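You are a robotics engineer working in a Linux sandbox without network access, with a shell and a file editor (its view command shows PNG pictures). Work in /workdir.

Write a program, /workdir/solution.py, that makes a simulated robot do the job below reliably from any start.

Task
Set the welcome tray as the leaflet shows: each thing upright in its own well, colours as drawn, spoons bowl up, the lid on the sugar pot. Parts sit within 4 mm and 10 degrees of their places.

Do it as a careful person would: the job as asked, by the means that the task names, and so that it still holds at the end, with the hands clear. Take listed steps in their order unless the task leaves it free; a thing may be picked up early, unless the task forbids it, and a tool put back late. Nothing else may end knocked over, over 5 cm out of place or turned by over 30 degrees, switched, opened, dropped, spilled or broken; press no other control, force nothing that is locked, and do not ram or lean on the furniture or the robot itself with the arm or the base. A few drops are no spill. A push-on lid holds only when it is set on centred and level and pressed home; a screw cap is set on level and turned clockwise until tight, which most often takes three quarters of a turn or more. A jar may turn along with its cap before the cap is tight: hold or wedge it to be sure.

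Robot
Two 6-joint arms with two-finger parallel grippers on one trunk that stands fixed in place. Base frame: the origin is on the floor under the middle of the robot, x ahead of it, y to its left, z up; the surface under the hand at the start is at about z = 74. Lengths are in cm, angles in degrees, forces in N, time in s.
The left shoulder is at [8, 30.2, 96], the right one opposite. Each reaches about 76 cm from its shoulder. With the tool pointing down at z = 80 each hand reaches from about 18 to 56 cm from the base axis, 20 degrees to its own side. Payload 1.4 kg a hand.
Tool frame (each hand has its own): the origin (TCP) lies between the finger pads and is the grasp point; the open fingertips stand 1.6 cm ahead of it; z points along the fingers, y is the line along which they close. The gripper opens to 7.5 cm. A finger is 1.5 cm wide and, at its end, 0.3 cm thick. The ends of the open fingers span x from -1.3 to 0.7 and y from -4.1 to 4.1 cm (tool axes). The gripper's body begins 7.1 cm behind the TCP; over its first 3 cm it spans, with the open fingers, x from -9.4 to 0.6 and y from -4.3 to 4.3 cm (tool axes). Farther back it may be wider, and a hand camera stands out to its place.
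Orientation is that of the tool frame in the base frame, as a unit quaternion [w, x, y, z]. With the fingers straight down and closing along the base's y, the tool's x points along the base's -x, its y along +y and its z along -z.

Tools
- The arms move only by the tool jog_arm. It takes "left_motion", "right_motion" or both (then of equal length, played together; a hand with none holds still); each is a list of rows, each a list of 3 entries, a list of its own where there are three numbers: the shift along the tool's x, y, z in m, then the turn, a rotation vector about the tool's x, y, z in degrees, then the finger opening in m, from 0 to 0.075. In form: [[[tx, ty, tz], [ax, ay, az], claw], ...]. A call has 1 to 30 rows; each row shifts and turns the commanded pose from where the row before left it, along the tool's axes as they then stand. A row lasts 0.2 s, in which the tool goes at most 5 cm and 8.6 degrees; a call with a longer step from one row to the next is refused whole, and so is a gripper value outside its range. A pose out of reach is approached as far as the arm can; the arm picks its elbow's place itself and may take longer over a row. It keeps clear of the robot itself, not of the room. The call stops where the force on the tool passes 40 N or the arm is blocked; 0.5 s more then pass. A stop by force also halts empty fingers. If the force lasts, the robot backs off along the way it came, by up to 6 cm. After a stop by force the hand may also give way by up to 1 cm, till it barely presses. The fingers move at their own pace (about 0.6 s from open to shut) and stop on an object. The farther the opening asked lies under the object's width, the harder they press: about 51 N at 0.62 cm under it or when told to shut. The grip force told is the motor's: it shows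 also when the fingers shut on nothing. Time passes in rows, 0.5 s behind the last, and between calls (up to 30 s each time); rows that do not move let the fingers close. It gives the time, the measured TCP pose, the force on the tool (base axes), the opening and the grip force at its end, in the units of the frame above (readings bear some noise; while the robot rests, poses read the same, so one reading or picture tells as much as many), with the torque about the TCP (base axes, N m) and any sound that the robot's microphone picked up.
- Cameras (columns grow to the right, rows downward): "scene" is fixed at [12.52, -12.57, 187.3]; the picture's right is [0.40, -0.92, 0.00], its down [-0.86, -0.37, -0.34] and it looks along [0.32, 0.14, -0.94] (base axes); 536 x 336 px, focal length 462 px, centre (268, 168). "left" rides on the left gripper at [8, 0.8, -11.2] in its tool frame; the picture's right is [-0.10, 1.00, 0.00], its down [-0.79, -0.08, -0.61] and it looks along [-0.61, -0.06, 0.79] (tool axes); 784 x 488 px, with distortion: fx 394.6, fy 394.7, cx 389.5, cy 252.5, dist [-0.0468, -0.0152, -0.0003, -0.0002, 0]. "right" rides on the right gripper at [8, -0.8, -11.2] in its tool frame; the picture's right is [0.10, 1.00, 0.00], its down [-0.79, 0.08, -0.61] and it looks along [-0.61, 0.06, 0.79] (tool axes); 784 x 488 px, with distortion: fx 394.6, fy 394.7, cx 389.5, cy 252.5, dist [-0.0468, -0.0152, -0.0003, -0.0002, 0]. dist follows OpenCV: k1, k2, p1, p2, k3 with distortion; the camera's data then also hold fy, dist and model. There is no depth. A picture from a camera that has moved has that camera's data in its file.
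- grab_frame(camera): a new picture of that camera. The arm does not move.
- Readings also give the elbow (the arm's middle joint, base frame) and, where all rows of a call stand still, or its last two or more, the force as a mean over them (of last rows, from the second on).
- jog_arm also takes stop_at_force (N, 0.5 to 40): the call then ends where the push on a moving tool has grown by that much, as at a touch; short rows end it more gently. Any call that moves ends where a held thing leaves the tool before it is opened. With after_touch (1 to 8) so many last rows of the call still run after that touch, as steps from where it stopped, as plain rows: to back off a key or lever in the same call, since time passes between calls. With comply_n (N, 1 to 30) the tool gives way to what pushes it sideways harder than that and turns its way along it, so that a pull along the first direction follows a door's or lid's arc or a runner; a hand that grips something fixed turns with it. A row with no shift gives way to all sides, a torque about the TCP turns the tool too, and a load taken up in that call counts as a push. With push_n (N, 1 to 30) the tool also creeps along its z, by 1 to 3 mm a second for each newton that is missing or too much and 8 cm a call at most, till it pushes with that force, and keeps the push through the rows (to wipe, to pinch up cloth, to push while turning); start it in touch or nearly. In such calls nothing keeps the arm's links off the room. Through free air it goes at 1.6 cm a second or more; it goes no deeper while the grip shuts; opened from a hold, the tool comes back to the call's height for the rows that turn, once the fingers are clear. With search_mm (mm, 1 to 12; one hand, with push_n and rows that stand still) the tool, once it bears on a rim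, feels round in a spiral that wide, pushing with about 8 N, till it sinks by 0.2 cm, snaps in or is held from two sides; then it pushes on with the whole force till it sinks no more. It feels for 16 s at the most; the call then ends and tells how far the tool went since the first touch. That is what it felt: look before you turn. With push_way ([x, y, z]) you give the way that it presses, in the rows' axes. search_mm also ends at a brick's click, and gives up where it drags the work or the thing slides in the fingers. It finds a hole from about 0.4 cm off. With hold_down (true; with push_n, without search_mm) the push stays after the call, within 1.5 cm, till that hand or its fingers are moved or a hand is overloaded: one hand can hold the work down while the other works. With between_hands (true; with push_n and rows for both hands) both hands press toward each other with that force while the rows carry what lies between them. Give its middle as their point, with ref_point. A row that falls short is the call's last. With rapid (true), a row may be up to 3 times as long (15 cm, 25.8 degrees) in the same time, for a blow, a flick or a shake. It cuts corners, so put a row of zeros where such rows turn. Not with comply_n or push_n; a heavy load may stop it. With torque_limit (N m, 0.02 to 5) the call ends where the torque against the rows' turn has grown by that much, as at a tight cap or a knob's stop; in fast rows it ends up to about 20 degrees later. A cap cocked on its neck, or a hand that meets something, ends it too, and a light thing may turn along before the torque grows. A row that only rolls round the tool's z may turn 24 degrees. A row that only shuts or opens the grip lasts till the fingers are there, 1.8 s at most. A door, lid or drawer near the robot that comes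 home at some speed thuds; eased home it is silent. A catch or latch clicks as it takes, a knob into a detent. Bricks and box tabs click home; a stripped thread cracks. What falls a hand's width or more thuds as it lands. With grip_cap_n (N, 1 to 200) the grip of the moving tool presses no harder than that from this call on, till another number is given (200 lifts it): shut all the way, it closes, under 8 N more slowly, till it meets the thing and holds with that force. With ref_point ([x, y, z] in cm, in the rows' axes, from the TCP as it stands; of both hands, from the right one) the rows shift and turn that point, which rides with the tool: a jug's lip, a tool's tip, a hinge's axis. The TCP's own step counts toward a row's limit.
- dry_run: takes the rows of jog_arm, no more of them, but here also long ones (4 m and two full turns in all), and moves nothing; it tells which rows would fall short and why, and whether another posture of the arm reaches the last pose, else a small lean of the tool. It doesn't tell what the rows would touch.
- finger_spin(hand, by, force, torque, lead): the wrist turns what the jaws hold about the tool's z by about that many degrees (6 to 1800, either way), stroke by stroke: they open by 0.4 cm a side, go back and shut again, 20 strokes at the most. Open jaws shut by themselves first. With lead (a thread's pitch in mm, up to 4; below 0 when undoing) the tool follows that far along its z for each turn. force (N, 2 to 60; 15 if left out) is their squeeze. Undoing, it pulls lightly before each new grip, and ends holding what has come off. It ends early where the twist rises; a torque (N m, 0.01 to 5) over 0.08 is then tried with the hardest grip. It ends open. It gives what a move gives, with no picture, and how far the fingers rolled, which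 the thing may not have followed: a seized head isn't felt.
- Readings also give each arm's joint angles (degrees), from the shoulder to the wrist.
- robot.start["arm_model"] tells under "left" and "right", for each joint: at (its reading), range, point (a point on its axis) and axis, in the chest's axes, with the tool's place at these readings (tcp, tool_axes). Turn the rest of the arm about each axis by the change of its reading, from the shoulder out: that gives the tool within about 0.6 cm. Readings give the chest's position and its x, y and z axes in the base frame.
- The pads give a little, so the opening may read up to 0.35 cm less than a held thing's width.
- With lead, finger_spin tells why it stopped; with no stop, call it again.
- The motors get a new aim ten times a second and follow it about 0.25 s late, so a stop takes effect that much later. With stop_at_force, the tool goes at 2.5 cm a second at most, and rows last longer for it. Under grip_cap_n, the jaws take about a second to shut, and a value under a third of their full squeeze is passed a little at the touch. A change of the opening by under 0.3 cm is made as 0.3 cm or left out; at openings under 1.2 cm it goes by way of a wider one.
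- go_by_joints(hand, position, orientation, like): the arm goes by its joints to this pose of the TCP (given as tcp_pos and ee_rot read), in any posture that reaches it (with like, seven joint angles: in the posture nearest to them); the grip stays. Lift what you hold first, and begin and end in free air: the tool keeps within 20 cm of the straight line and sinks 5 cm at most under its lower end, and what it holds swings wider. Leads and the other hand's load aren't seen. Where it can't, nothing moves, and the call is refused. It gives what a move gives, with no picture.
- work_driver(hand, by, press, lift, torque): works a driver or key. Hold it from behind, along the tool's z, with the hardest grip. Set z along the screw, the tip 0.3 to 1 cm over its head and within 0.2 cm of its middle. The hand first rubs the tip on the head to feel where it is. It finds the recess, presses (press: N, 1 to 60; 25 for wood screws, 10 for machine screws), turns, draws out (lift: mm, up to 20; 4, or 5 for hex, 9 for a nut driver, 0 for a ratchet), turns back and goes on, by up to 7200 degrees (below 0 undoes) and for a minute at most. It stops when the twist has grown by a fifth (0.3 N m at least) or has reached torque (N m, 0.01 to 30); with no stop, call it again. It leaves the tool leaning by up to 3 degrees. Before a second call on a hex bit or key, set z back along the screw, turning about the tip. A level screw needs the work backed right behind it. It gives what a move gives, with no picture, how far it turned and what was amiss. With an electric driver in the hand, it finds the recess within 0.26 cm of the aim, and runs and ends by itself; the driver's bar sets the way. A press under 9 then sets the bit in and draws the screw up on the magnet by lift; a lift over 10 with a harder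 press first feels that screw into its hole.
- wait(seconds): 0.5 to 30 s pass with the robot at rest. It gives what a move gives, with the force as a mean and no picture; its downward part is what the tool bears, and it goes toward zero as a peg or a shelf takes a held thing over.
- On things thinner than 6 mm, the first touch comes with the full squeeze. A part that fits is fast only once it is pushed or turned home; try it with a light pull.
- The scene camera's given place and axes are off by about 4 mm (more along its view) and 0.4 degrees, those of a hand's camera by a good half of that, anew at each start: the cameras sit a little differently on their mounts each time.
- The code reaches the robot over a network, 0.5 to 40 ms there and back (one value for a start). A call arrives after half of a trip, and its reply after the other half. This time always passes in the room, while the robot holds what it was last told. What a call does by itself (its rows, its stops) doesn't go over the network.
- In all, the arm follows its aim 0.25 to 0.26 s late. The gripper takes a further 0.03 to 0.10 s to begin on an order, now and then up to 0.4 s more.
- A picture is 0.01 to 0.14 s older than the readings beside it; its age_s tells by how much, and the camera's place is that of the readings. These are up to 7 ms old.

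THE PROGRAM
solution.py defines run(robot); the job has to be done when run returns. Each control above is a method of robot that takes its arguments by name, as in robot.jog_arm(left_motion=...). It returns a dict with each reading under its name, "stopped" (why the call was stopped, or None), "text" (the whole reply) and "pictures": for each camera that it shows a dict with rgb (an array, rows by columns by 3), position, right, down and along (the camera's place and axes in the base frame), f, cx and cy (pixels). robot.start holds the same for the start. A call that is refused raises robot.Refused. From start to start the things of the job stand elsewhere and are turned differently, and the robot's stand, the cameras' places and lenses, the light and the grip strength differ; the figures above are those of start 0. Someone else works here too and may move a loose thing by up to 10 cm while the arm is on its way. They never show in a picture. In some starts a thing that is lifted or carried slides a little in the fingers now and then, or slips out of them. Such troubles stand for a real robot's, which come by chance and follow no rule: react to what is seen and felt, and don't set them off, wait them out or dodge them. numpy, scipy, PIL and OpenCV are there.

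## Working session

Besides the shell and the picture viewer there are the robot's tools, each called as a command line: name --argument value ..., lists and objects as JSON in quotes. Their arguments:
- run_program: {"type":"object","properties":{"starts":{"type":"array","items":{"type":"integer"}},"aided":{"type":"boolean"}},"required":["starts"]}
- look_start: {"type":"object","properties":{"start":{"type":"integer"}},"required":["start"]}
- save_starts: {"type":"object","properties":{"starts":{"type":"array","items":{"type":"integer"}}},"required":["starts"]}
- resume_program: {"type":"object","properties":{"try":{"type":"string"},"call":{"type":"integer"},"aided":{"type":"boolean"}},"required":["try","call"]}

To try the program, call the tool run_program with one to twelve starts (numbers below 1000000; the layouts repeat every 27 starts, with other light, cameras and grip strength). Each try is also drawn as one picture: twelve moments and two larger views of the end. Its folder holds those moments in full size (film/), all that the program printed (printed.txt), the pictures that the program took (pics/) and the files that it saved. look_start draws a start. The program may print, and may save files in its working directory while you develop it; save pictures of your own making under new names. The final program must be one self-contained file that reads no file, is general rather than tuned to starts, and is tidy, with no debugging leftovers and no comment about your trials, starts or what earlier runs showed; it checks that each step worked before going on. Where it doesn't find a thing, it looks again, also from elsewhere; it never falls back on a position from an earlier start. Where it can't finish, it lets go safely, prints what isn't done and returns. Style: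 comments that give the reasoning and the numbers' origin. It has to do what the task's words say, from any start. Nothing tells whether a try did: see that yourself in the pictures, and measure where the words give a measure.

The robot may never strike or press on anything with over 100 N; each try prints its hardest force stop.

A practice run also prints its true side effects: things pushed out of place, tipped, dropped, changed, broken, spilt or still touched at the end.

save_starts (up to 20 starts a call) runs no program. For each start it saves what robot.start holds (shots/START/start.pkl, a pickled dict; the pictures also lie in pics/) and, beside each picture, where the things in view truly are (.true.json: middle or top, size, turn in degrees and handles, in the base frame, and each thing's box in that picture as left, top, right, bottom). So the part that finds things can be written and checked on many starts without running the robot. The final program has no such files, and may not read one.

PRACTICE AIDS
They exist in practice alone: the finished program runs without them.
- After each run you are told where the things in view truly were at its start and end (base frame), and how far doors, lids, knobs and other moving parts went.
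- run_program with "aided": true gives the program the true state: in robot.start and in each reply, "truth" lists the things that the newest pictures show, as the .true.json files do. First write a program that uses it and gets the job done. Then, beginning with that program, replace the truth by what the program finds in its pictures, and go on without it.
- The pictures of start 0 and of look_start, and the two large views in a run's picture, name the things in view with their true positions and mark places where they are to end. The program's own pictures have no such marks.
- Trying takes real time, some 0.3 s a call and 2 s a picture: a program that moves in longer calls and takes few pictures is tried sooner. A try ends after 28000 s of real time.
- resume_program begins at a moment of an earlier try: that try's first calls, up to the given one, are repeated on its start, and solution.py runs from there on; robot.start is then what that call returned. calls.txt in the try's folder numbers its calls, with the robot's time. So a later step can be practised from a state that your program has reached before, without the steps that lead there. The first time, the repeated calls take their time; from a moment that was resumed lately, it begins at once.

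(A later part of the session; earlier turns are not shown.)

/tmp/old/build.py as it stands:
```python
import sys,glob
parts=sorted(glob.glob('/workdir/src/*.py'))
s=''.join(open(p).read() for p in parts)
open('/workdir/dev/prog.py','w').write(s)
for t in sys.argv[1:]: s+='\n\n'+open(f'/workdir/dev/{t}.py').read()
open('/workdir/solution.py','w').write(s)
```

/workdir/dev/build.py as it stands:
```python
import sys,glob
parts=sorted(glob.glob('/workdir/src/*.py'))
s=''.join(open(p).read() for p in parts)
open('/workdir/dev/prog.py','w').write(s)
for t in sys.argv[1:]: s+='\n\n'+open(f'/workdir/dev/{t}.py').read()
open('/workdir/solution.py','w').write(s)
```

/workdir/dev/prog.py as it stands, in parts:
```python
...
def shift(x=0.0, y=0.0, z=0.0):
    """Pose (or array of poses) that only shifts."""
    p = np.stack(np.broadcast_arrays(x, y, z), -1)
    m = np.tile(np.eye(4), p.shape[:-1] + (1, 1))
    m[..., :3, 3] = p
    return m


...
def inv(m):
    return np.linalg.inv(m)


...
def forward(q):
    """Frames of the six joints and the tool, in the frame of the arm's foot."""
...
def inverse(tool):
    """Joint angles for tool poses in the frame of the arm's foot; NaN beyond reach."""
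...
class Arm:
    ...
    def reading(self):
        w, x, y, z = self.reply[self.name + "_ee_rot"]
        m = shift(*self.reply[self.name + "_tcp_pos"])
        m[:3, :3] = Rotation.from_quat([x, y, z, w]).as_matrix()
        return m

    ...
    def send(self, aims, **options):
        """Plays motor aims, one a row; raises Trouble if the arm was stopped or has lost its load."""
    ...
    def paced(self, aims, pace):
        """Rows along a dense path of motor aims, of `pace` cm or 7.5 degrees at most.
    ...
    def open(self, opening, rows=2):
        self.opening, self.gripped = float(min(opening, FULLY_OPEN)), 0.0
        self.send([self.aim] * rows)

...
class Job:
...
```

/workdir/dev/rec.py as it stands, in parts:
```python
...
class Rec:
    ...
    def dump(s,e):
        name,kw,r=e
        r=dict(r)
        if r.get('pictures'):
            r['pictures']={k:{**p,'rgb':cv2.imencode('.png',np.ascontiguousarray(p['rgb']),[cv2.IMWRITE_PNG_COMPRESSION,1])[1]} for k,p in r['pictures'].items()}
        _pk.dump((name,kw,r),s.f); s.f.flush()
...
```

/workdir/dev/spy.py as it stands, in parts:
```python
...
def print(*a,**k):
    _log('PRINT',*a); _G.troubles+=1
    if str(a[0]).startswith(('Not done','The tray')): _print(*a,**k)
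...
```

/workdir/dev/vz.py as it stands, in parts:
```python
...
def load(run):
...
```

```bash
cd /workdir/dev; cat > an5.py <<'E'
from prog import *
import pickle,sys,itertools
np.set_printoptions(precision=1,suppress=True,linewidth=220,floatmode='fixed')
for run in sys.argv[1:]:
    L=pickle.load(open(f'/workdir/runs/{run}/L.pkl','rb'));print(run)
    for tag,g in itertools.groupby(L,lambda e:e[0]):
        g=list(g);E=np.array([(inv(shift(6,-30,96))@e[2])[:3,3]-forward(e[1])[6][:3,3] for e in g])*10
        if tag in('wait','start'): print(tag,E.ravel());continue
        for k in ((2,) if tag[0]=='z' else (0,2) if tag=='x1' else (0,1,2)): print(tag,'xyz'[k],E[:,k],'sd',E[:,k].std().round(1))
        if tag=='z1':
            for j,o in((1,0),(3,90),(4,0)): print('   j',j,np.array([e[1][j if j<2 else j-1]-e[3][j]+o for e in g])*10)
E
python an5.py 019_start0 019_start6
```

```text
019_start0
start [-2.2  0.1  2.1]
wait [-2.2  0.1  2.2 -2.2  0.1  2.2 -2.1  0.1  2.2]
z1 z [ 2.0  2.4  2.2  3.3  2.3  2.8  2.1  2.3  3.6  3.3  1.7  2.6 -0.0  1.4  2.5  3.6] sd 0.9
   j 1 [ 1.7  1.5  1.2  1.0  0.8  0.6  1.5 -0.7  0.1 -2.0 -1.1 -2.2 -2.3 -1.4 -1.5 -1.5]
   j 3 [ 2.7  2.4  2.1  4.8  3.4  6.0  2.6  6.2  8.7 11.2  6.7  9.1  4.6  7.0  9.4 11.7]
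   j 4 [ -5.5  -4.9  -5.4  -5.8  -4.2  -7.7  -4.1  -6.5  -6.8  -9.2  -6.6  -8.9  -6.3  -7.6  -8.9 -10.2]
wait [-0.0  1.0  3.6 -0.0  1.0  3.5]
z1 z [ 2.4  1.6  0.9  1.1  1.3 -0.0  2.4  1.5  0.4 -0.1 -1.5 -0.3  2.0  0.6 -0.5 -1.6] sd 1.2
   j 1 [-1.5 -2.4 -2.3 -2.2 -1.1 -2.0 -1.9 -1.7 -1.5 -1.4 -1.2 -2.0 -0.8 -0.5 -0.3 -0.0]
   j 3 [ 8.4  8.0  5.6  6.1  5.7  3.2  8.7  6.2  3.6  1.0 -1.6  1.8  4.1  1.4 -1.3 -3.0]
   j 4 [-7.9 -5.6 -3.3 -2.9 -2.6 -0.2 -3.8 -1.5 -1.1  0.3  2.8 -0.8 -1.4  0.1  2.5  4.0]
wait [-0.0  0.5 -1.6  0.1  0.5 -1.6]
z5 z [ 1.1 -0.7 -1.0 -1.4 -3.5] sd 1.5
wait [-1.8 -0.0 -3.4]
z5 z [-3.8 -3.8 -3.6 -3.0  0.1] sd 1.5
wait [-0.2 -0.3  0.1]
z5 z [-1.8 -2.5 -3.1 -2.9 -1.1] sd 0.7
wait [-1.8  0.3 -1.1]
x1 x [-1.5 -1.5 -1.4 -1.7 -2.0 -1.0 -1.5 -1.5 -1.7 -1.8 -2.8 -1.9 -2.0 -1.0 -0.7 -1.7 -1.0 -0.7 -1.3 -0.2] sd 0.6
x1 z [-2.8 -4.2 -3.6 -3.8 -4.2 -4.3 -3.9 -3.9 -3.4 -3.6 -3.9 -0.9  0.7  1.8  1.9  2.0  1.9  2.5  2.4  2.6] sd 2.8
m0 x [ 0.5 -0.5  0.7 -1.6 -2.6 -0.7 -0.5 -0.1 -2.5 -0.7 -1.4 -0.2] sd 1.0
m0 y [-2.4  1.7  1.1 -1.5 -1.5  0.3 -0.5 -1.5 -1.8 -0.4 -0.2 -3.0] sd 1.3
m0 z [ 2.5  3.0  0.1 -4.7  1.7  2.1 -4.2  1.0  1.6 -3.6  3.2  1.5] sd 2.7
m1 x [-0.5 -1.5  0.0 -1.4 -1.3  0.2 -0.8 -0.4 -0.5  0.0 -1.3 -0.6] sd 0.6
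m1 y [-0.2 -0.5  1.4 -0.4 -0.9 -0.3 -1.2 -0.8  0.3  0.7 -0.1 -0.3] sd 0.7
m1 z [-1.9 -3.2  0.9  0.5 -0.8  0.2 -0.2 -0.4 -0.6  1.0  0.5 -0.1] sd 1.1
m2 x [-0.5 -0.6 -1.3  0.6 -0.2  0.1 -1.2 -0.8 -1.5 -0.8  0.3 -1.2] sd 0.7
m2 y [-0.5 -0.2  0.4 -0.1 -0.2 -0.1  0.9 -0.3 -1.1 -0.5 -0.8  0.3] sd 0.5
m2 z [ 0.5 -1.3 -1.0  0.3  0.4 -0.0 -0.4  0.6  0.2 -1.4  0.7 -1.9] sd 0.9
019_start6
start [-1.1  1.8  1.5]
wait [-1.1  1.8  1.6 -1.1  1.8  1.6 -1.1  1.7  1.6]
z1 z [ 2.4  0.9  2.4  0.8  1.9  0.9  0.9  1.3 -0.5  0.5  1.2  1.6  2.0  2.0  1.9 -0.1] sd 0.8
   j 1 [ 1.7  0.5  1.2  0.0 -0.2  0.6  0.5  0.3 -0.9  0.0 -0.1 -0.2 -0.3 -1.4 -0.5 -0.5]
   j 3 [1.7 0.4 3.1 0.8 3.4 2.0 1.6 3.2 0.7 1.2 3.7 4.1 5.6 6.0 5.4 0.7]
   j 4 [-2.5 -1.9 -3.4 -2.8 -5.2 -2.7 -3.1 -3.5 -2.8 -2.2 -5.6 -4.9 -5.3 -5.6 -4.9 -3.2]
wait [-0.8  1.0 -0.2 -0.8  1.0 -0.3]
z1 z [-1.2 -2.1 -1.9 -0.3 -0.5 -0.5 -1.5 -1.2 -1.3 -1.6 -2.1 -1.5 -1.1 -1.7 -1.7 -0.0] sd 0.6
   j 1 [-0.5 -0.4 -0.3 -0.2 -0.1  0.0  0.1  0.3  0.5 -0.4  0.8  0.0  1.2  1.5  1.7  1.0]
   j 3 [-1.6 -3.0 -3.4  0.1 -1.3 -0.8 -3.3 -2.8 -3.4 -3.0 -6.6 -5.2 -5.9 -5.6 -7.3 -2.0]
   j 4 [-0.9  1.4  2.7  1.1  1.4  0.8  3.2  2.5  2.9  3.3  4.8  3.2  4.6  4.1  4.5  2.0]
wait [0.1 0.2 0.3 0.1 0.2 0.3]
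z5 z [ 1.0  0.1 -1.9 -2.7 -1.7] sd 1.4
wait [-0.9 -0.4 -1.7]
z5 z [-3.0 -3.4 -3.1 -2.8 -1.4] sd 0.7
wait [ 0.1 -0.1 -1.4]
z5 z [-0.8 -2.7 -1.5 -2.4 -1.9] sd 0.7
wait [-1.4 -0.6 -1.9]
x1 x [-2.0 -1.1 -1.9 -2.0 -1.2 -1.1 -1.6 -1.3 -1.6 -1.6 -2.5 -2.1 -1.2 -1.7 -1.0 -0.8 -0.5 -1.1 -0.5 -0.4] sd 0.6
x1 z [-4.0 -4.2 -5.5 -4.5 -4.9 -4.5 -3.8 -3.6 -4.1 -4.1 -5.0 -2.6  0.2  0.5  1.0  1.4  1.8  1.8  2.1  1.5] sd 2.8
m0 x [-0.5 -0.3 -0.4 -0.9 -2.7 -0.9 -0.6 -0.5 -2.2  0.2 -1.6 -0.2] sd 0.8
m0 y [-0.8  0.3 -0.0 -1.7 -1.4  0.8 -0.5 -1.2 -3.0 -0.3 -0.2 -1.8] sd 1.0
m0 z [ 0.1  2.1 -1.0 -4.8  0.4  2.1 -3.4  1.3  2.0 -4.6  1.1  2.1] sd 2.5
m1 x [-1.3 -1.5 -1.4 -0.6 -0.5 -0.5 -0.9 -0.7 -0.7 -0.1 -0.3 -1.1] sd 0.4
m1 y [ 0.7  0.8 -0.0 -0.3  0.5 -0.2  0.3 -0.6  0.8 -0.5  0.6 -0.2] sd 0.5
m1 z [-2.9 -0.9 -2.5 -0.6  0.5  0.1 -2.7  0.2 -0.9 -0.4 -1.4  0.1] sd 1.1
m2 x [-1.6 -1.5 -0.4 -1.5 -0.4 -0.4 -0.4 -1.1 -0.7 -1.1 -1.2 -1.3] sd 0.5
m2 y [ 1.2 -0.1  0.2  0.4  0.5 -0.6  0.5  0.2 -1.4 -0.8  0.3  1.1] sd 0.7
m2 z [-1.4 -2.8  0.4 -3.0 -1.7 -0.5  1.3 -0.4 -1.2 -2.1 -0.8 -3.2] sd 1.3
```

```bash
cd /workdir/dev; cat > xa.py <<'E'
import pickle
def run(robot):
    job=Job(robot);arm=job.arms[0];L=[]
    arm.opening=7.5
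    def rec(tag):
        L.append((tag,arm.aim.copy(),arm.reading(),np.array(arm.reply['right_joint angles']),arm.reply['t'],arm.reply['right_contact_force']))
    def to(d,base=None): return inverse(shift(*d)@forward(arm.aim if base is None else base)[6])
    G=np.array([.12,.38,.22,.27,.27,.17])
    V=[(1.6,-1.4,1.2,-1,.8,-.6,0),(1.4,-1.3,1.2,-1.1,1,-.9,.8,-.7,.6,0),(2,-1.8,1.6,-1.4,1.2,-1,.8,-.6,0),(1.5,-1.2,.9,0),(1,)]
    for pn,q in enumerate([np.array([5.,44,-35,58,5,-70]),np.array([5.,15,10,55,5,-20])]):
        arm.send(arm.paced(np.linspace(arm.aim,q,30),3))
        for mode,v in enumerate(V):
            rng=np.random.default_rng(1)
            for k in range(14):
                t=to(rng.uniform(-1,1,3)*(.5,.5,1.2),q)
                way=np.where(t>arm.read,1,-1)
                A=list(arm.paced([t],.6))[:-1]+[t+G*way*a for a in v]+[t+G*way*v[-1]]*(len(v)==1)
                arm.send(A);L.append((f'p{pn}m{mode}',t,arm.reading()))
    pickle.dump(L,open('L.pkl','wb'))
E
cat > an6.py <<'E'
from prog import *
import pickle,sys,itertools
np.set_printoptions(precision=1,suppress=True,linewidth=220,floatmode='fixed')
R={}
for run in sys.argv[1:]:
    L=pickle.load(open(f'/workdir/runs/{run}/L.pkl','rb'))
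    for tag,g in itertools.groupby(L,lambda e:e[0]):
        g=list(g);E=np.array([(inv(shift(6,-30,96))@e[2])[:3,3]-forward(e[1])[6][:3,3] for e in g])*10
        R.setdefault(tag,[]).append(E)
for t,E in R.items(): print(t,*[f'{e.mean(0)}±{e.std(0)}' for e in E],'sd',np.sqrt(np.mean([e.var(0) for e in E],0)).round(2).tolist())
E
python build.py xa
```

```text
(no output)
```

run_program --starts '[0,9,14]' --aided true

```text
start 0: the program ran to its end; ended at 384 s after 142 calls; force stops 0; side effects: none; picture: runs/020_start0/film.png
truly, at the start (base frame, cm): blue tea carton middle [56.5, 20.9, 78.4], turned -90.0 degrees; green tea carton middle [55.4, 39.9, 78.4], turned -62.0 degrees; yellow tea carton middle [57.5, 31.0, 78.4], turned 46.0 degrees; shortbread packet middle [50.0, 37.3, 79.0], turned 103.0 degrees; shortbread packet middle [37.7, 38.1, 79.0], turned -109.0 degrees; small milk bottle middle [49.1, 19.3, 79.8], turned 12.0 degrees; mini red jam jar middle [37.1, 30.8, 77.4], turned -89.0 degrees; mini orange jam jar middle [37.4, 21.0, 77.4], turned 172.0 degrees; mini purple jam jar middle [42.6, 31.9, 77.4], turned -2.0 degrees; gold coffee capsule middle [32.7, 39.7, 76.7], turned 13.0 degrees; teal coffee capsule middle [44.0, 38.2, 76.7], turned 156.0 degrees; gold coffee capsule middle [50.5, 29.0, 76.7], turned 73.0 degrees; teal coffee capsule middle [28.8, 25.6, 76.7], turned 153.0 degrees; blue rimmed cup middle [28.7, -0.2, 78.1], turned -80.0 degrees; coffee spoon middle [57.4, -25.2, 80.9], turned -90.0 degrees; blue rimmed cup middle [43.5, -42.6, 78.1], turned -129.0 degrees
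truly, at the end (base frame, cm): blue tea carton middle [56.5, 20.9, 78.4], turned -90.0 degrees; green tea carton middle [55.4, 39.9, 78.4], turned -62.0 degrees; yellow tea carton middle [57.5, 31.0, 78.4], turned 46.0 degrees; shortbread packet middle [50.0, 37.3, 79.0], turned 103.0 degrees; shortbread packet middle [37.7, 38.1, 79.0], turned -109.0 degrees; small milk bottle middle [49.1, 19.3, 79.8], turned 12.0 degrees; mini red jam jar middle [37.1, 30.8, 77.4], turned -89.0 degrees; mini orange jam jar middle [37.4, 21.0, 77.4], turned 172.0 degrees; mini purple jam jar middle [42.6, 31.9, 77.4], turned -2.0 degrees; gold coffee capsule middle [32.7, 39.7, 76.7], turned 13.0 degrees; teal coffee capsule middle [44.0, 38.2, 76.7], turned 156.0 degrees; gold coffee capsule middle [50.5, 29.0, 76.7], turned 73.0 degrees; teal coffee capsule middle [28.8, 25.6, 76.7], turned 153.0 degrees; blue rimmed cup middle [28.7, -0.2, 78.1], turned -80.0 degrees; coffee spoon middle [57.4, -25.2, 80.9], turned -90.0 degrees; blue rimmed cup middle [43.5, -42.6, 78.1], turned -129.0 degrees

start 9: the program ran to its end; ended at 379 s after 142 calls; force stops 0; side effects: none; picture: runs/020_start9/film.png
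truly, at the start (base frame, cm): blue tea carton middle [62.8, 16.2, 78.4], turned 75.0 degrees; green tea carton middle [62.1, 30.4, 78.4], turned 45.0 degrees; yellow tea carton middle [62.2, 24.1, 78.4], turned 114.0 degrees; shortbread packet middle [46.1, 35.8, 74.8], turned -2.0 degrees; shortbread packet middle [39.8, 23.6, 79.0], turned 114.0 degrees; small milk bottle middle [56.1, 10.1, 79.8], turned 7.0 degrees; mini red jam jar middle [52.2, 19.0, 77.4], turned -82.0 degrees; mini orange jam jar middle [53.5, 26.6, 77.4], turned 64.0 degrees; mini purple jam jar middle [38.9, 17.3, 77.4], turned 84.0 degrees; gold coffee capsule middle [34.2, 27.7, 76.7], turned 112.0 degrees; teal coffee capsule middle [33.7, -2.9, 76.7], turned -47.0 degrees; gold coffee capsule middle [37.8, 4.8, 76.7], turned 44.0 degrees; teal coffee capsule middle [36.5, 11.6, 76.7], turned -90.0 degrees; blue rimmed cup middle [36.6, -42.0, 78.1], turned -57.0 degrees; coffee spoon middle [62.4, -35.2, 80.9], turned -90.0 degrees; blue rimmed cup middle [48.7, -54.1, 78.1], turned 87.0 degrees
truly, at the end (base frame, cm): blue tea carton middle [62.8, 16.2, 78.4], turned 75.0 degrees; green tea carton middle [62.1, 30.4, 78.4], turned 45.0 degrees; yellow tea carton middle [62.2, 24.1, 78.4], turned 114.0 degrees; shortbread packet middle [46.1, 35.8, 74.8], turned -2.0 degrees; shortbread packet middle [39.8, 23.6, 79.0], turned 114.0 degrees; small milk bottle middle [56.1, 10.1, 79.8], turned 7.0 degrees; mini red jam jar middle [52.2, 19.0, 77.4], turned -82.0 degrees; mini orange jam jar middle [53.5, 26.6, 77.4], turned 64.0 degrees; mini purple jam jar middle [38.9, 17.3, 77.4], turned 84.0 degrees; gold coffee capsule middle [34.2, 27.7, 76.7], turned 112.0 degrees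; teal coffee capsule middle [33.7, -2.9, 76.7], turned -47.0 degrees; gold coffee capsule middle [37.8, 4.8, 76.7], turned 44.0 degrees; teal coffee capsule middle [36.5, 11.6, 76.7], turned -90.0 degrees; blue rimmed cup middle [36.6, -42.0, 78.1], turned -57.0 degrees; coffee spoon middle [62.4, -35.2, 80.9], turned -90.0 degrees; blue rimmed cup middle [48.7, -54.1, 78.1], turned 87.0 degrees

start 14: the program ran to its end; ended at 380 s after 142 calls; force stops 0; side effects: none; picture: runs/020_start14/film.png
truly, at the start (base frame, cm): blue tea carton middle [53.3, 16.9, 78.4], turned 113.0 degrees; green tea carton middle [55.2, 32.2, 78.4], turned -67.0 degrees; yellow tea carton middle [53.1, 25.2, 78.4], turned -100.0 degrees; shortbread packet middle [48.5, 31.0, 79.0], turned -90.0 degrees; shortbread packet middle [44.8, 30.3, 79.0], turned -44.0 degrees; small milk bottle middle [45.0, 14.5, 79.8], turned -109.0 degrees; mini red jam jar middle [43.5, 23.0, 77.4], turned 93.0 degrees; mini orange jam jar middle [32.1, -1.4, 77.4], turned 117.0 degrees; mini purple jam jar middle [34.1, 31.5, 77.4], turned 5.0 degrees; gold coffee capsule middle [28.0, 32.9, 76.7], turned 56.0 degrees; teal coffee capsule middle [38.1, 22.4, 76.7], turned -174.0 degrees; gold coffee capsule middle [38.4, 15.3, 76.7], turned 89.0 degrees; teal coffee capsule middle [27.9, 12.1, 76.7], turned -133.0 degrees; blue rimmed cup middle [30.4, -13.5, 78.1], turned 4.0 degrees; coffee spoon middle [57.4, -30.2, 80.9], turned -90.0 degrees; blue rimmed cup middle [48.2, -31.7, 78.1], turned -7.0 degrees
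truly, at the end (base frame, cm): blue tea carton middle [53.3, 16.9, 78.4], turned 113.0 degrees; green tea carton middle [55.2, 32.2, 78.4], turned -67.0 degrees; yellow tea carton middle [53.1, 25.2, 78.4], turned -100.0 degrees; shortbread packet middle [48.5, 31.0, 79.0], turned -90.0 degrees; shortbread packet middle [44.8, 30.3, 79.0], turned -44.0 degrees; small milk bottle middle [45.0, 14.5, 79.8], turned -109.0 degrees; mini red jam jar middle [43.5, 23.0, 77.4], turned 93.0 degrees; mini orange jam jar middle [32.1, -1.4, 77.4], turned 117.0 degrees; mini purple jam jar middle [34.1, 31.5, 77.4], turned 5.0 degrees; gold coffee capsule middle [28.0, 32.9, 76.7], turned 56.0 degrees; teal coffee capsule middle [38.1, 22.4, 76.7], turned -174.0 degrees; gold coffee capsule middle [38.4, 15.3, 76.7], turned 89.0 degrees; teal coffee capsule middle [27.9, 12.1, 76.7], turned -133.0 degrees; blue rimmed cup middle [30.4, -13.5, 78.1], turned 4.0 degrees; coffee spoon middle [57.4, -30.2, 80.9], turned -90.0 degrees; blue rimmed cup middle [48.2, -31.7, 78.1], turned -7.0 degrees
```

```bash
cd /workdir/dev; python an6.py 020_start0 020_start9 020_start14
```

```text
p0m0 [-0.2 -0.5 -1.0]±[0.5 0.7 1.5] [-0.7 -1.1 -0.0]±[0.3 0.8 1.5] [-0.0 -0.2  0.7]±[0.6 0.9 1.9] sd [0.49, 0.8, 1.65]
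p0m1 [ 0.7 -1.1  0.8]±[0.4 0.8 1.6] [-0.6 -1.6  0.7]±[0.3 0.7 1.5] [-0.2 -0.7  1.6]±[0.6 0.6 2.0] sd [0.47, 0.73, 1.72]
p0m2 [ 0.5 -1.1  2.3]±[0.4 0.6 1.9] [-0.2 -2.1  2.6]±[0.3 0.8 1.2] [-0.1 -1.1  2.5]±[0.5 0.5 1.1] sd [0.4, 0.65, 1.47]
p0m3 [ 0.4 -0.8  2.6]±[0.4 0.6 1.6] [ 0.1 -2.2  3.2]±[0.4 0.8 1.1] [-0.1 -1.3  2.3]±[0.6 0.9 1.5] sd [0.49, 0.78, 1.41]
p0m4 [ 0.3 -1.2  2.9]±[0.7 0.7 1.5] [ 0.0 -1.8  3.2]±[0.4 1.2 1.4] [ 0.2 -1.6  3.3]±[0.6 0.6 1.9] sd [0.57, 0.86, 1.64]
p1m0 [ 0.4 -0.7  3.6]±[0.4 0.5 0.5] [ 0.3 -1.4  4.8]±[0.3 0.6 0.3] [-0.1 -1.1  4.1]±[0.3 0.5 0.7] sd [0.35, 0.54, 0.5]
p1m1 [ 0.7 -0.5  3.8]±[0.4 0.5 0.6] [ 0.4 -1.1  4.6]±[0.3 0.5 0.6] [-0.2 -0.8  4.4]±[0.4 0.5 0.5] sd [0.35, 0.51, 0.54]
p1m2 [0.7 0.3 4.2]±[0.5 0.4 0.5] [ 0.6 -0.7  4.8]±[0.3 0.5 0.4] [-0.5 -0.7  5.0]±[0.6 0.5 0.6] sd [0.49, 0.49, 0.5]
p1m3 [ 0.5 -0.1  3.3]±[0.6 0.3 0.8] [ 0.7 -1.0  4.7]±[0.4 0.6 0.4] [-0.1 -0.2  4.7]±[0.5 0.4 0.6] sd [0.5, 0.45, 0.65]
p1m4 [0.9 0.3 3.2]±[0.7 0.5 1.0] [ 1.0 -0.7  4.8]±[0.6 0.6 0.8] [ 0.0 -0.1  4.9]±[0.8 0.6 0.7] sd [0.68, 0.56, 0.82]
```

```bash
cd /workdir/dev; grep -n -E "pic|load" ../runs/018_start9/log.txt | sed -n 22,40p | cut -c1-140; grep -n "def fit_outline" -A48 ../src/40_things.py; grep -n "def outline" -A32 ../src/40_things.py
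```

```text
23:  72   pic 22 left 471/0.91 d0.07,0.06
24:  75   pic 23 left 537/0.90 d0.11,0.14
25:  78   pic 24 left 113/0.56 d0.07,0.20
26:  81   pic 25 left 515/0.86 d0.08,0.26
27:  84   pic 26 left 36/0.55 d0.05,0.05
54:  91   pic 27 right 17/0.89 d0.02,0.02 18/0.95 d0.02,0.05
55:  94   pic 28 right 20/0.95 d0.09,0.14 20/0.95 d0.10,0.12
62: 105   pic 29 right 18/0.90 d0.07,0.04 19/0.95 d0.09,0.05
63: 108   pic 30 right 19/0.95 d0.06,0.03 19/0.95 d0.06,0.04
70: 119   pic 31 right 37/0.84 d0.06,0.03
71: 122   pic 32 right 20/0.83 d0.04,0.04 20/0.83 d0.06,0.06
78: 130   pic 33 right 20/0.57 d0.05,0.04 28/0.78 d0.10,0.09
79: 130   load  s1.00 w0.16 dh [ 0.13 -0.01  0.13 -0.06  0.96  0.11] foot [ 12.57 -36.9   78.27] 
82: 134   pic 34 right 276/0.83 d0.09,0.09
83: 134   load  s1.00 w0.16 dh [ 0.02  0.    0.02 -0.03  0.11  0.23] foot [10.02  1.99 78.43] 
85: 136   pic 35 right 286/0.90 d0.03,0.05
86: 136   load  s1.00 w0.16 dh [ 0.02  0.01  0.02 -0.04  0.14  0.24] foot [10.34  2.06 77.96] 
96: 146   pic 36 right 152/0.64 d0.07,0.05
101: 150   pic 37 right 283/0.91 d0.02,0.03
124:def fit_outline(kind, guess, doubt, views, blockers, reach=0.5):
125-    """Fits a pose to the edges within `reach` cm of its outline in the views.
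126-
127-    `doubt` is the covariance of the guess, about the thing's middle.  Gives the pose, its
128-    covariance and the share of the visible outline that lies on an edge.
129-    """
130-    centred = start = guess @ shift(*kind.middle)
131-    firm = inv(doubt)
132-    blockers = [b for b in blockers if b[2] < 0 or np.linalg.norm(b[1][:2, 3] - guess[:2, 3]) < 22]
133-    scale = [view.lens.focal[0] / np.linalg.norm(view.eye - start[:3, 3]) for view in views]
134-    for width in narrowing(np.clip(reach * max(scale), 3, 22)) + [2.5]:
135-        information, pull, hits = firm.copy(), firm @ between(centred, start), [np.zeros(0)]
136-        for view, pixels_per_cm in zip(views, scale):
137-            span = max(width * pixels_per_cm / max(scale), 2.5)
138-            miss, slope, weight = outline_edges(kind, centred @ shift(*-kind.middle), view, blockers, span)
139-            w = robust(miss, weight, span)
140-            # Blur and rounded edges may shift a whole outline in or out, by half a pixel or so.
141-            swell = slope.T @ w / (w.sum() + 1 / 0.5 ** 2)
142-            information += slope.T * w @ slope - np.outer(swell, slope.T @ w)
143-            pull -= slope.T * w @ miss - swell * (w @ miss)
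144-            hits.append((abs(miss) < 1.3) * np.minimum(weight * 5, 1))
145-        centred = nudge(centred, np.linalg.solve(information, pull))
146-    hits = np.concatenate(hits)
147-    return centred @ shift(*-kind.middle), inv(information), hits.sum() / max(len(hits), 30)
148-
149-
150-def levelled(kind, pose):
151-    """The pose set flat on the ground in the nearest way of lying, and by what angle it was turned."""
152-    options = []
153-    for rest in kind.rests:
154-        up = rest[2, :3]                  # the thing's own direction that points up when it lies so
155-        here = pose[2, :3]
156-        for k in range(kind.symmetry or 1):
157-            spin = 360 * k / kind.symmetry if kind.symmetry else np.degrees(np.arctan2(here[1], here[0]) - np.arctan2(up[1], up[0]))
158-            options.append(pose[:3, :3] @ turn(Z, spin)[:3, :3] @ up)
159-    up = max(options, key=lambda u: u[2])
160-    angle = angle_between(up, Z)
161-    centred = nudge(pose @ shift(*kind.middle), np.r_[0, 0, 0, unit(np.cross(up, Z)) * angle])
162-    return lowered(kind, centred @ shift(*-kind.middle)), angle
163-
164-
165-RESTING = spread((1, 1, 0.03), (0.2, 0.2, 15))
166-
167-
168-def astride(kind, pose):
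169-    """Whether the thing stands so near a step in the ground that it may lean."""
170-    points = apply(pose, kind.bumpers)
171-    return np.ptp([ground_height(points + d) for d in grid((-0.4, 0.4), (-0.4, 0.4), [0])]) > 0
172-
87:def outline(kind, pose, view, blockers):
88-    """Visible points on the silhouettes of a thing's solids: place, direction along, outward, colour."""
89-    parts = []
90-    for solid in kind.outlined:
91-        corners = apply(pose, solid.corners)
92-        local = (corners - view.eye) @ view.pose[:3, :3]
93-        flat = (local[:, :2] / np.maximum(local[:, 2:], 0.1)).astype(np.float32)
94-        ring = corners[cv2.convexHull(flat * 400, returnPoints=False)[:, 0]]
95-        sides = np.roll(ring, -1, 0) - ring
96-        lengths = np.linalg.norm(np.cross(sides, unit(ring - view.eye)), axis=1) + 1e-9
97-        ends = np.cumsum(lengths)
98-        pitch = local[:, 2].mean() / 110          # some 3.5 pixels
99-        marks = np.arange(pitch / 2, ends[-1], pitch)
100-        k = np.searchsorted(ends, marks)
101-        points = ring[k] + sides[k] * (1 - (ends[k] - marks) / lengths[k])[:, None]
102-        outward = unit(np.cross(sides[k], points - view.eye))
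103-        outward *= np.sign(((points - corners.mean(0)) * outward).sum(1))[:, None]
104-        seen = view.sees(points, [(s, pose, 0.02) for s in kind.solids if s is not solid] + blockers)
105-        parts.append([a[seen] for a in (points, unit(sides[k]), outward, np.full(len(k), COLOURS.index(solid.colour)))])
106-    return [np.concatenate(column) for column in zip(*parts)]
107-
108-
109:def outline_edges(kind, pose, view, blockers, span):
110-    """Seeks a thing's outline in a view: the misses in pixels, their derivative and their weights."""
111-    points, along, outward, colours = outline(kind, pose, view, blockers)
112-    if len(points) < 8:
113-        return np.zeros(0), np.zeros((0, 6)), np.zeros(0)
114-
115-    def strength(change, spots, across):
116-        """An edge counts for more where the thing's colour lies inside it and not outside."""
117-        inner, outer = (view.evidence(colours[:, None], spots + k * across[:, None]) for k in (-2, 2.5))
118-        return np.linalg.norm(change, axis=-1) * np.clip(0.5 + 0.3 * inner - 0.25 * outer, 0.15, 1)
119-
120-    found, across, weight = view.edges(points, along, outward, span, strength)
121-    return *view.linearise(points, apply(pose, kind.middle), found, across), weight
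122-
123-
124-def fit_outline(kind, guess, doubt, views, blockers, reach=0.5):
125-    """Fits a pose to the edges within `reach` cm of its outline in the views.
126-
127-    `doubt` is the covariance of the guess, about the thing's middle.  Gives the pose, its
128-    covariance and the share of the visible outline that lies on an edge.
129-    """
130-    centred = start = guess @ shift(*kind.middle)
131-    firm = inv(doubt)
132-    blockers = [b for b in blockers if b[2] < 0 or np.linalg.norm(b[1][:2, 3] - guess[:2, 3]) < 22]
133-    scale = [view.lens.focal[0] / np.linalg.norm(view.eye - start[:3, 3]) for view in views]
134-    for width in narrowing(np.clip(reach * max(scale), 3, 22)) + [2.5]:
135-        information, pull, hits = firm.copy(), firm @ between(centred, start), [np.zeros(0)]
136-        for view, pixels_per_cm in zip(views, scale):
137-            span = max(width * pixels_per_cm / max(scale), 2.5)
138-            miss, slope, weight = outline_edges(kind, centred @ shift(*-kind.middle), view, blockers, span)
139-            w = robust(miss, weight, span)
140-            # Blur and rounded edges may shift a whole outline in or out, by half a pixel or so.
141-            swell = slope.T @ w / (w.sum() + 1 / 0.5 ** 2)
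```

```bash
cd /workdir/dev; export OMP_NUM_THREADS=1; python ovx.py -018_start9/35:card:4 018_start9/35:card:4 -018_start9/36:card:4 2>&1 | tail -3; cat ovx.py; sed -n 1,125p ../src/30_camera.py
```

```text
# ovx.py run/pic[:name[:radius]] ...  overlays from several runs
from ov import *
ims=[];lab=[];C={}
for a in sys.argv[1:]:
    r,b=a.lstrip('-').split('/');p=b.split(':')
    if r not in C: C={r:frames(r)}
    ims.append(draw(C[r][int(p[0])],p[1] if len(p)>1 else None,float(p[2]) if len(p)>2 else None,n=400,marks=a[0]!='-'));lab.append(a)
vz.mont(ims,min(len(ims),4 if ims[0].shape[1]<500 else 2),labels=lab)


# ----------------------------------------------------------------------------------- pictures

def camera_pose(picture):
    m = np.eye(4)
    m[:3] = np.c_[picture["right"], picture["down"], picture["along"], picture["position"]]
    return m


class Lens:
    def __init__(self, picture):
        self.focal = np.array([picture["f"], picture.get("fy", picture["f"])])
        self.centre = np.array([picture["cx"], picture["cy"]])
        self.dist = picture.get("dist", np.zeros(5))
        self.shape = picture["rgb"].shape[:2]

    def rays(self, stride):
        """The direction, in the camera's frame, of every so-many-th pixel."""
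        v, u = np.mgrid[stride // 2:self.shape[0]:stride, stride // 2:self.shape[1]:stride]
        pixels = np.stack([u, v], -1)
        rays = np.dstack([(pixels - self.centre) / self.focal, np.ones(u.shape)])
        for _ in range(5):
            rays[..., :2] += (pixels - self.project(rays)) / self.focal
        return rays

    def project(self, points):
        """Pixels of points in the camera's frame; those beside or behind it land off the picture."""
        depth = np.maximum(points[..., 2], 0.01)
        x, y = points[..., 0] / depth, points[..., 1] / depth
        k1, k2, p1, p2 = self.dist[:4]
        r2 = np.minimum(x * x + y * y, 2.5)
        gain = 1 + k1 * r2 + k2 * r2 * r2
        bent = np.stack([x * gain + 2 * p1 * x * y + p2 * (r2 + 2 * x * x),
                         y * gain + p1 * (r2 + 2 * y * y) + 2 * p2 * x * y], -1)
        return np.clip(bent * self.focal + self.centre, -5000, 5000)

    def free_mask(self, mount=None, width=None, margin=4):
        """Pixels clear of the picture's border, of the hand's body and, given their opening, of the fingers."""
        free = np.zeros(self.shape, np.uint8)
        free[1:-1, 1:-1] = 1
        if mount is not None:
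            back = inv(mount)
            for corners in finger_pieces(width) if width is not None else ():
                cv2.fillConvexPoly(free, cv2.convexHull(self.project(apply(back, corners)).astype(np.int32)), 0)
            free[int(self.project(apply(back, np.array([FINGER_FRONT, 0, -5.0])))[1]):] = 0
        return cv2.erode(free, np.ones((2 * margin + 1,) * 2, np.uint8)) > 0


def lookup(image, pixels):
    """The image's values at the nearest pixels; its border stands for all that lies outside."""
    u = np.clip(np.rint(pixels[..., 0]), 0, image.shape[1] - 1).astype(int)
    v = np.clip(np.rint(pixels[..., 1]), 0, image.shape[0] - 1).astype(int)
    return image[v, u]


def sample(image, pixels):
    """The image's values, interpolated, on a two-dimensional array of pixel positions."""
    return cv2.remap(image, pixels.astype(np.float32), None, cv2.INTER_LINEAR, borderMode=cv2.BORDER_REPLICATE)


class View:
    """A picture with the pose of its camera."""

    def __init__(self, picture, pose, mount=None, width=None):
        self.lens = Lens(picture)
        self.rgb = picture["rgb"]
        self.free = self.lens.free_mask(mount, width)
        self.pose = pose
        self.codes = None

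    @property
    def eye(self):
        return self.pose[:3, 3]

    def project(self, points):
        return self.lens.project((points - self.eye) @ self.pose[:3, :3])

    def sees(self, points, blockers=()):
        """Which points are in the picture and behind none of the (solid, pose, margin) blockers."""
        seen = lookup(self.free, self.project(points))
        for solid, pose, grow in blockers:
            if seen.any():
                seen[seen] = ~solid.hides(pose, self.eye, points[seen], grow)
        return seen

    def classify(self, mat_rgb):
        """Codes each pixel by its colour and the ground behind it.

        The colours are balanced on the mat; `mat_rgb` is how that looked in the camera's last
        picture, and how it looks now is given back.
        """
        rays = self.lens.rays(4) @ self.pose[:3, :3].T
        ground = np.full(rays.shape[:2], 3, np.uint8)
        for label, area, z in ((1, TABLE, TABLE_Z), (0, MAT, MAT_Z), (1, RACK, RACK_Z), (2, TRAY, MAT_Z), (2, TRAY, TRAY_Z)):
            ground[inside(self.eye + rays * (self.eye[2] - z) / np.maximum(-rays[..., 2:], 0.01), area)] = label
        seen = self.rgb[2::4, 2::4][(ground == 0) & self.free[2::4, 2::4]]
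        if mat_rgb is not None:
            seen = seen[abs(features(seen) - features(mat_rgb)).max(1) < 0.5]
        if len(seen) > 600 or mat_rgb is None:
            mat_rgb = np.median(seen, 0) if len(seen) else MAT_RGB
        # A bright mat may be its sheen as well as the exposure, so brightness is only half evened out.
        balance = ((features(MAT_RGB) - features(mat_rgb)) * (1, 1, 0.5)).astype(np.float32)
        steps = squash(features(cv2.GaussianBlur(self.rgb, (3, 3), 0)) + balance) * LEVELS
        cell = np.ravel_multi_index(tuple(np.moveaxis(steps.astype(int), -1, 0)), LEVELS, mode="clip")
        ground = cv2.resize(ground, self.rgb.shape[1::-1], interpolation=cv2.INTER_NEAREST).astype(np.int32)
        self.codes = (ground * CELLS + cell).astype(np.int32)
        return mat_rgb

    def without(self, blockers):
        """A copy in which the pixels that show the hand or these (solid, pose, margin) blockers tell nothing."""
        masked = copy.copy(self)
        masked.codes = np.where(self.free, self.codes, np.int32(BLANK))
        for solid, pose, grow in blockers:
            corners = (apply(pose, solid.corners) - self.eye) @ self.pose[:3, :3]
            if corners[:, 2].min() > 1:
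                hull = cv2.convexHull(self.lens.project(corners).astype(np.int32))
                cv2.fillConvexPoly(masked.codes, hull, BLANK)
                cv2.polylines(masked.codes, [hull], True, BLANK, 1 + int(max(grow, 0) * 2 * self.lens.focal[0] / corners[:, 2].mean()))
        return masked

    def evidence(self, colours, pixels):
        return EVIDENCE[colours, lookup(self.codes, pixels)]

    def edges(self, points, along, outward, span, strength):
```

View /tmp/a.png

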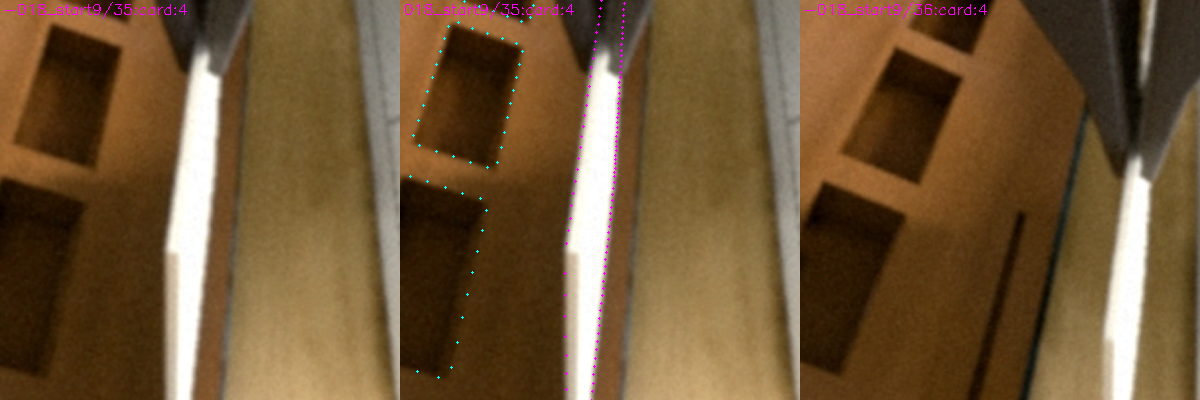

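```bash
cd /workdir/dev; export OMP_NUM_THREADS=1; python ovx.py -018_start9/35:card:8 018_start9/35:card:8 -018_start6/31:card:8 2>&1 | tail -3; sed -n 125,238p ../src/30_camera.py | head -50; grep -n -E "pic|load" ../runs/018_start6/log.txt | sed -n 26,36p | cut -c1-140
```

```text
    def edges(self, points, along, outward, span, strength):
        """Looks for an edge within `span` pixels across each point of an outline.

        strength(change, spots) rates the relative change of colour, going inward, at each spot.
        Gives each edge's pixel, its direction across, and a weight that is 0 where there is none.
        """
        pixels = self.project(points)
        tangent = unit(self.project(points + 0.01 * along) - pixels)
        across = np.c_[-tangent[:, 1], tangent[:, 0]]
        across *= np.sign(((self.project(points + 0.01 * outward) - pixels) * across).sum(1))[:, None]
        pitch = 0.5 if span < 8 else 1.0
        steps = np.arange(-span - 2 * pitch, span + 2.1 * pitch, pitch)
        spots = pixels[:, None] + steps[:, None] * across[:, None]
        colour = sum(sample(self.rgb, spots + k * tangent[:, None]).astype(np.float32) for k in (-1.5, 0, 1.5)) / 3
        # 10 grey levels keep the grain of dark parts from counting as a large relative change.
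        change = (colour[:, :-2] - colour[:, 2:]) / (2 * pitch) / (colour.mean(1, keepdims=True) + 10)
        rating, steps = strength(change, spots[:, 1:-1], across), steps[1:-1]
        rating = rating * lookup(self.free, spots[:, 1:-1])
        peak = (rating[:, 1:-1] >= rating[:, :-2]) & (rating[:, 1:-1] >= rating[:, 2:])
        k = np.argmax(rating[:, 1:-1] * peak * np.exp(-0.5 * (steps[1:-1] / span) ** 2), 1) + 1
        rows = np.arange(len(k))
        before, best, after = rating[rows, k - 1], rating[rows, k], rating[rows, k + 1]
        offset = steps[k] + pitch * np.clip(0.5 * (before - after) / np.minimum(before - 2 * best + after, -1e-6), -1, 1)
        weight = np.clip((best - 0.025) / 0.08, 0, 1) * peak[rows, k - 1]
        return pixels + offset[:, None] * across, across, weight

    def linearise(self, points, centre, found, across):
        """How far the points project from the edges found, and how that changes if they move together."""
        pixels = self.project(points)
        slope = np.stack([((self.project(points + 0.001 * axis) - pixels) * across).sum(1) for axis in (X, Y, Z)], 1) * 1000
        return ((pixels - found) * across).sum(1), np.c_[slope, np.cross(points - centre, slope) * np.radians(1)]


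def robust(miss, weight, span):
    """Weights (1 / pixel squared) that fade for edges far off.

    Neighbouring points err together, so each counts as a third of a measurement.
    """
    sigma = max(span / 3.5, 0.6)
    return weight / (1 + (miss / sigma) ** 2) ** 2 / sigma ** 2 / 3


def narrowing(span):
    """Search widths, in pixels, from a first one down to the finest."""
    spans = [span]
    while spans[-1] > 3:
        spans.append(spans[-1] * 0.72)
    return spans + [2.5]


27:  84   pic 26 left 6/0.15 d0.01,0.02 31/0.76 d0.15,0.25
28:  87   pic 27 left 401/0.75 d0.07,0.40
55:  94   pic 28 right 136/0.70 d0.03,0.07
56:  97   pic 29 right 90/0.71 d0.03,0.03
63: 105   pic 30 right 71/0.74 d0.02,0.05
64: 105   load  s0.51 w0.08 dh [-0.01 -0.16 -0.01  1.55 -0.03 -0.21] foot [ 10.96 -36.48  77.54] 
67: 109   pic 31 right 120/0.37 d0.01,0.04 219/0.70 d0.54,0.70
68: 109   load SLID s1.00 w0.08 dh [ 1.11 -0.07 -0.15  0.6  10.25  0.11] foot [10.98 -0.22 78.37] 
72: 113   pic 32 right 215/0.65 d0.07,0.10
73: 113   load  s0.99 w0.08 dh [ 0.06  0.05  0.   -0.54  0.49  0.24] foot [10.47  1.66 78.59] 
75: 115   pic 33 right 167/0.49 d0.03,0.07 262/0.77 d0.31,0.23
```

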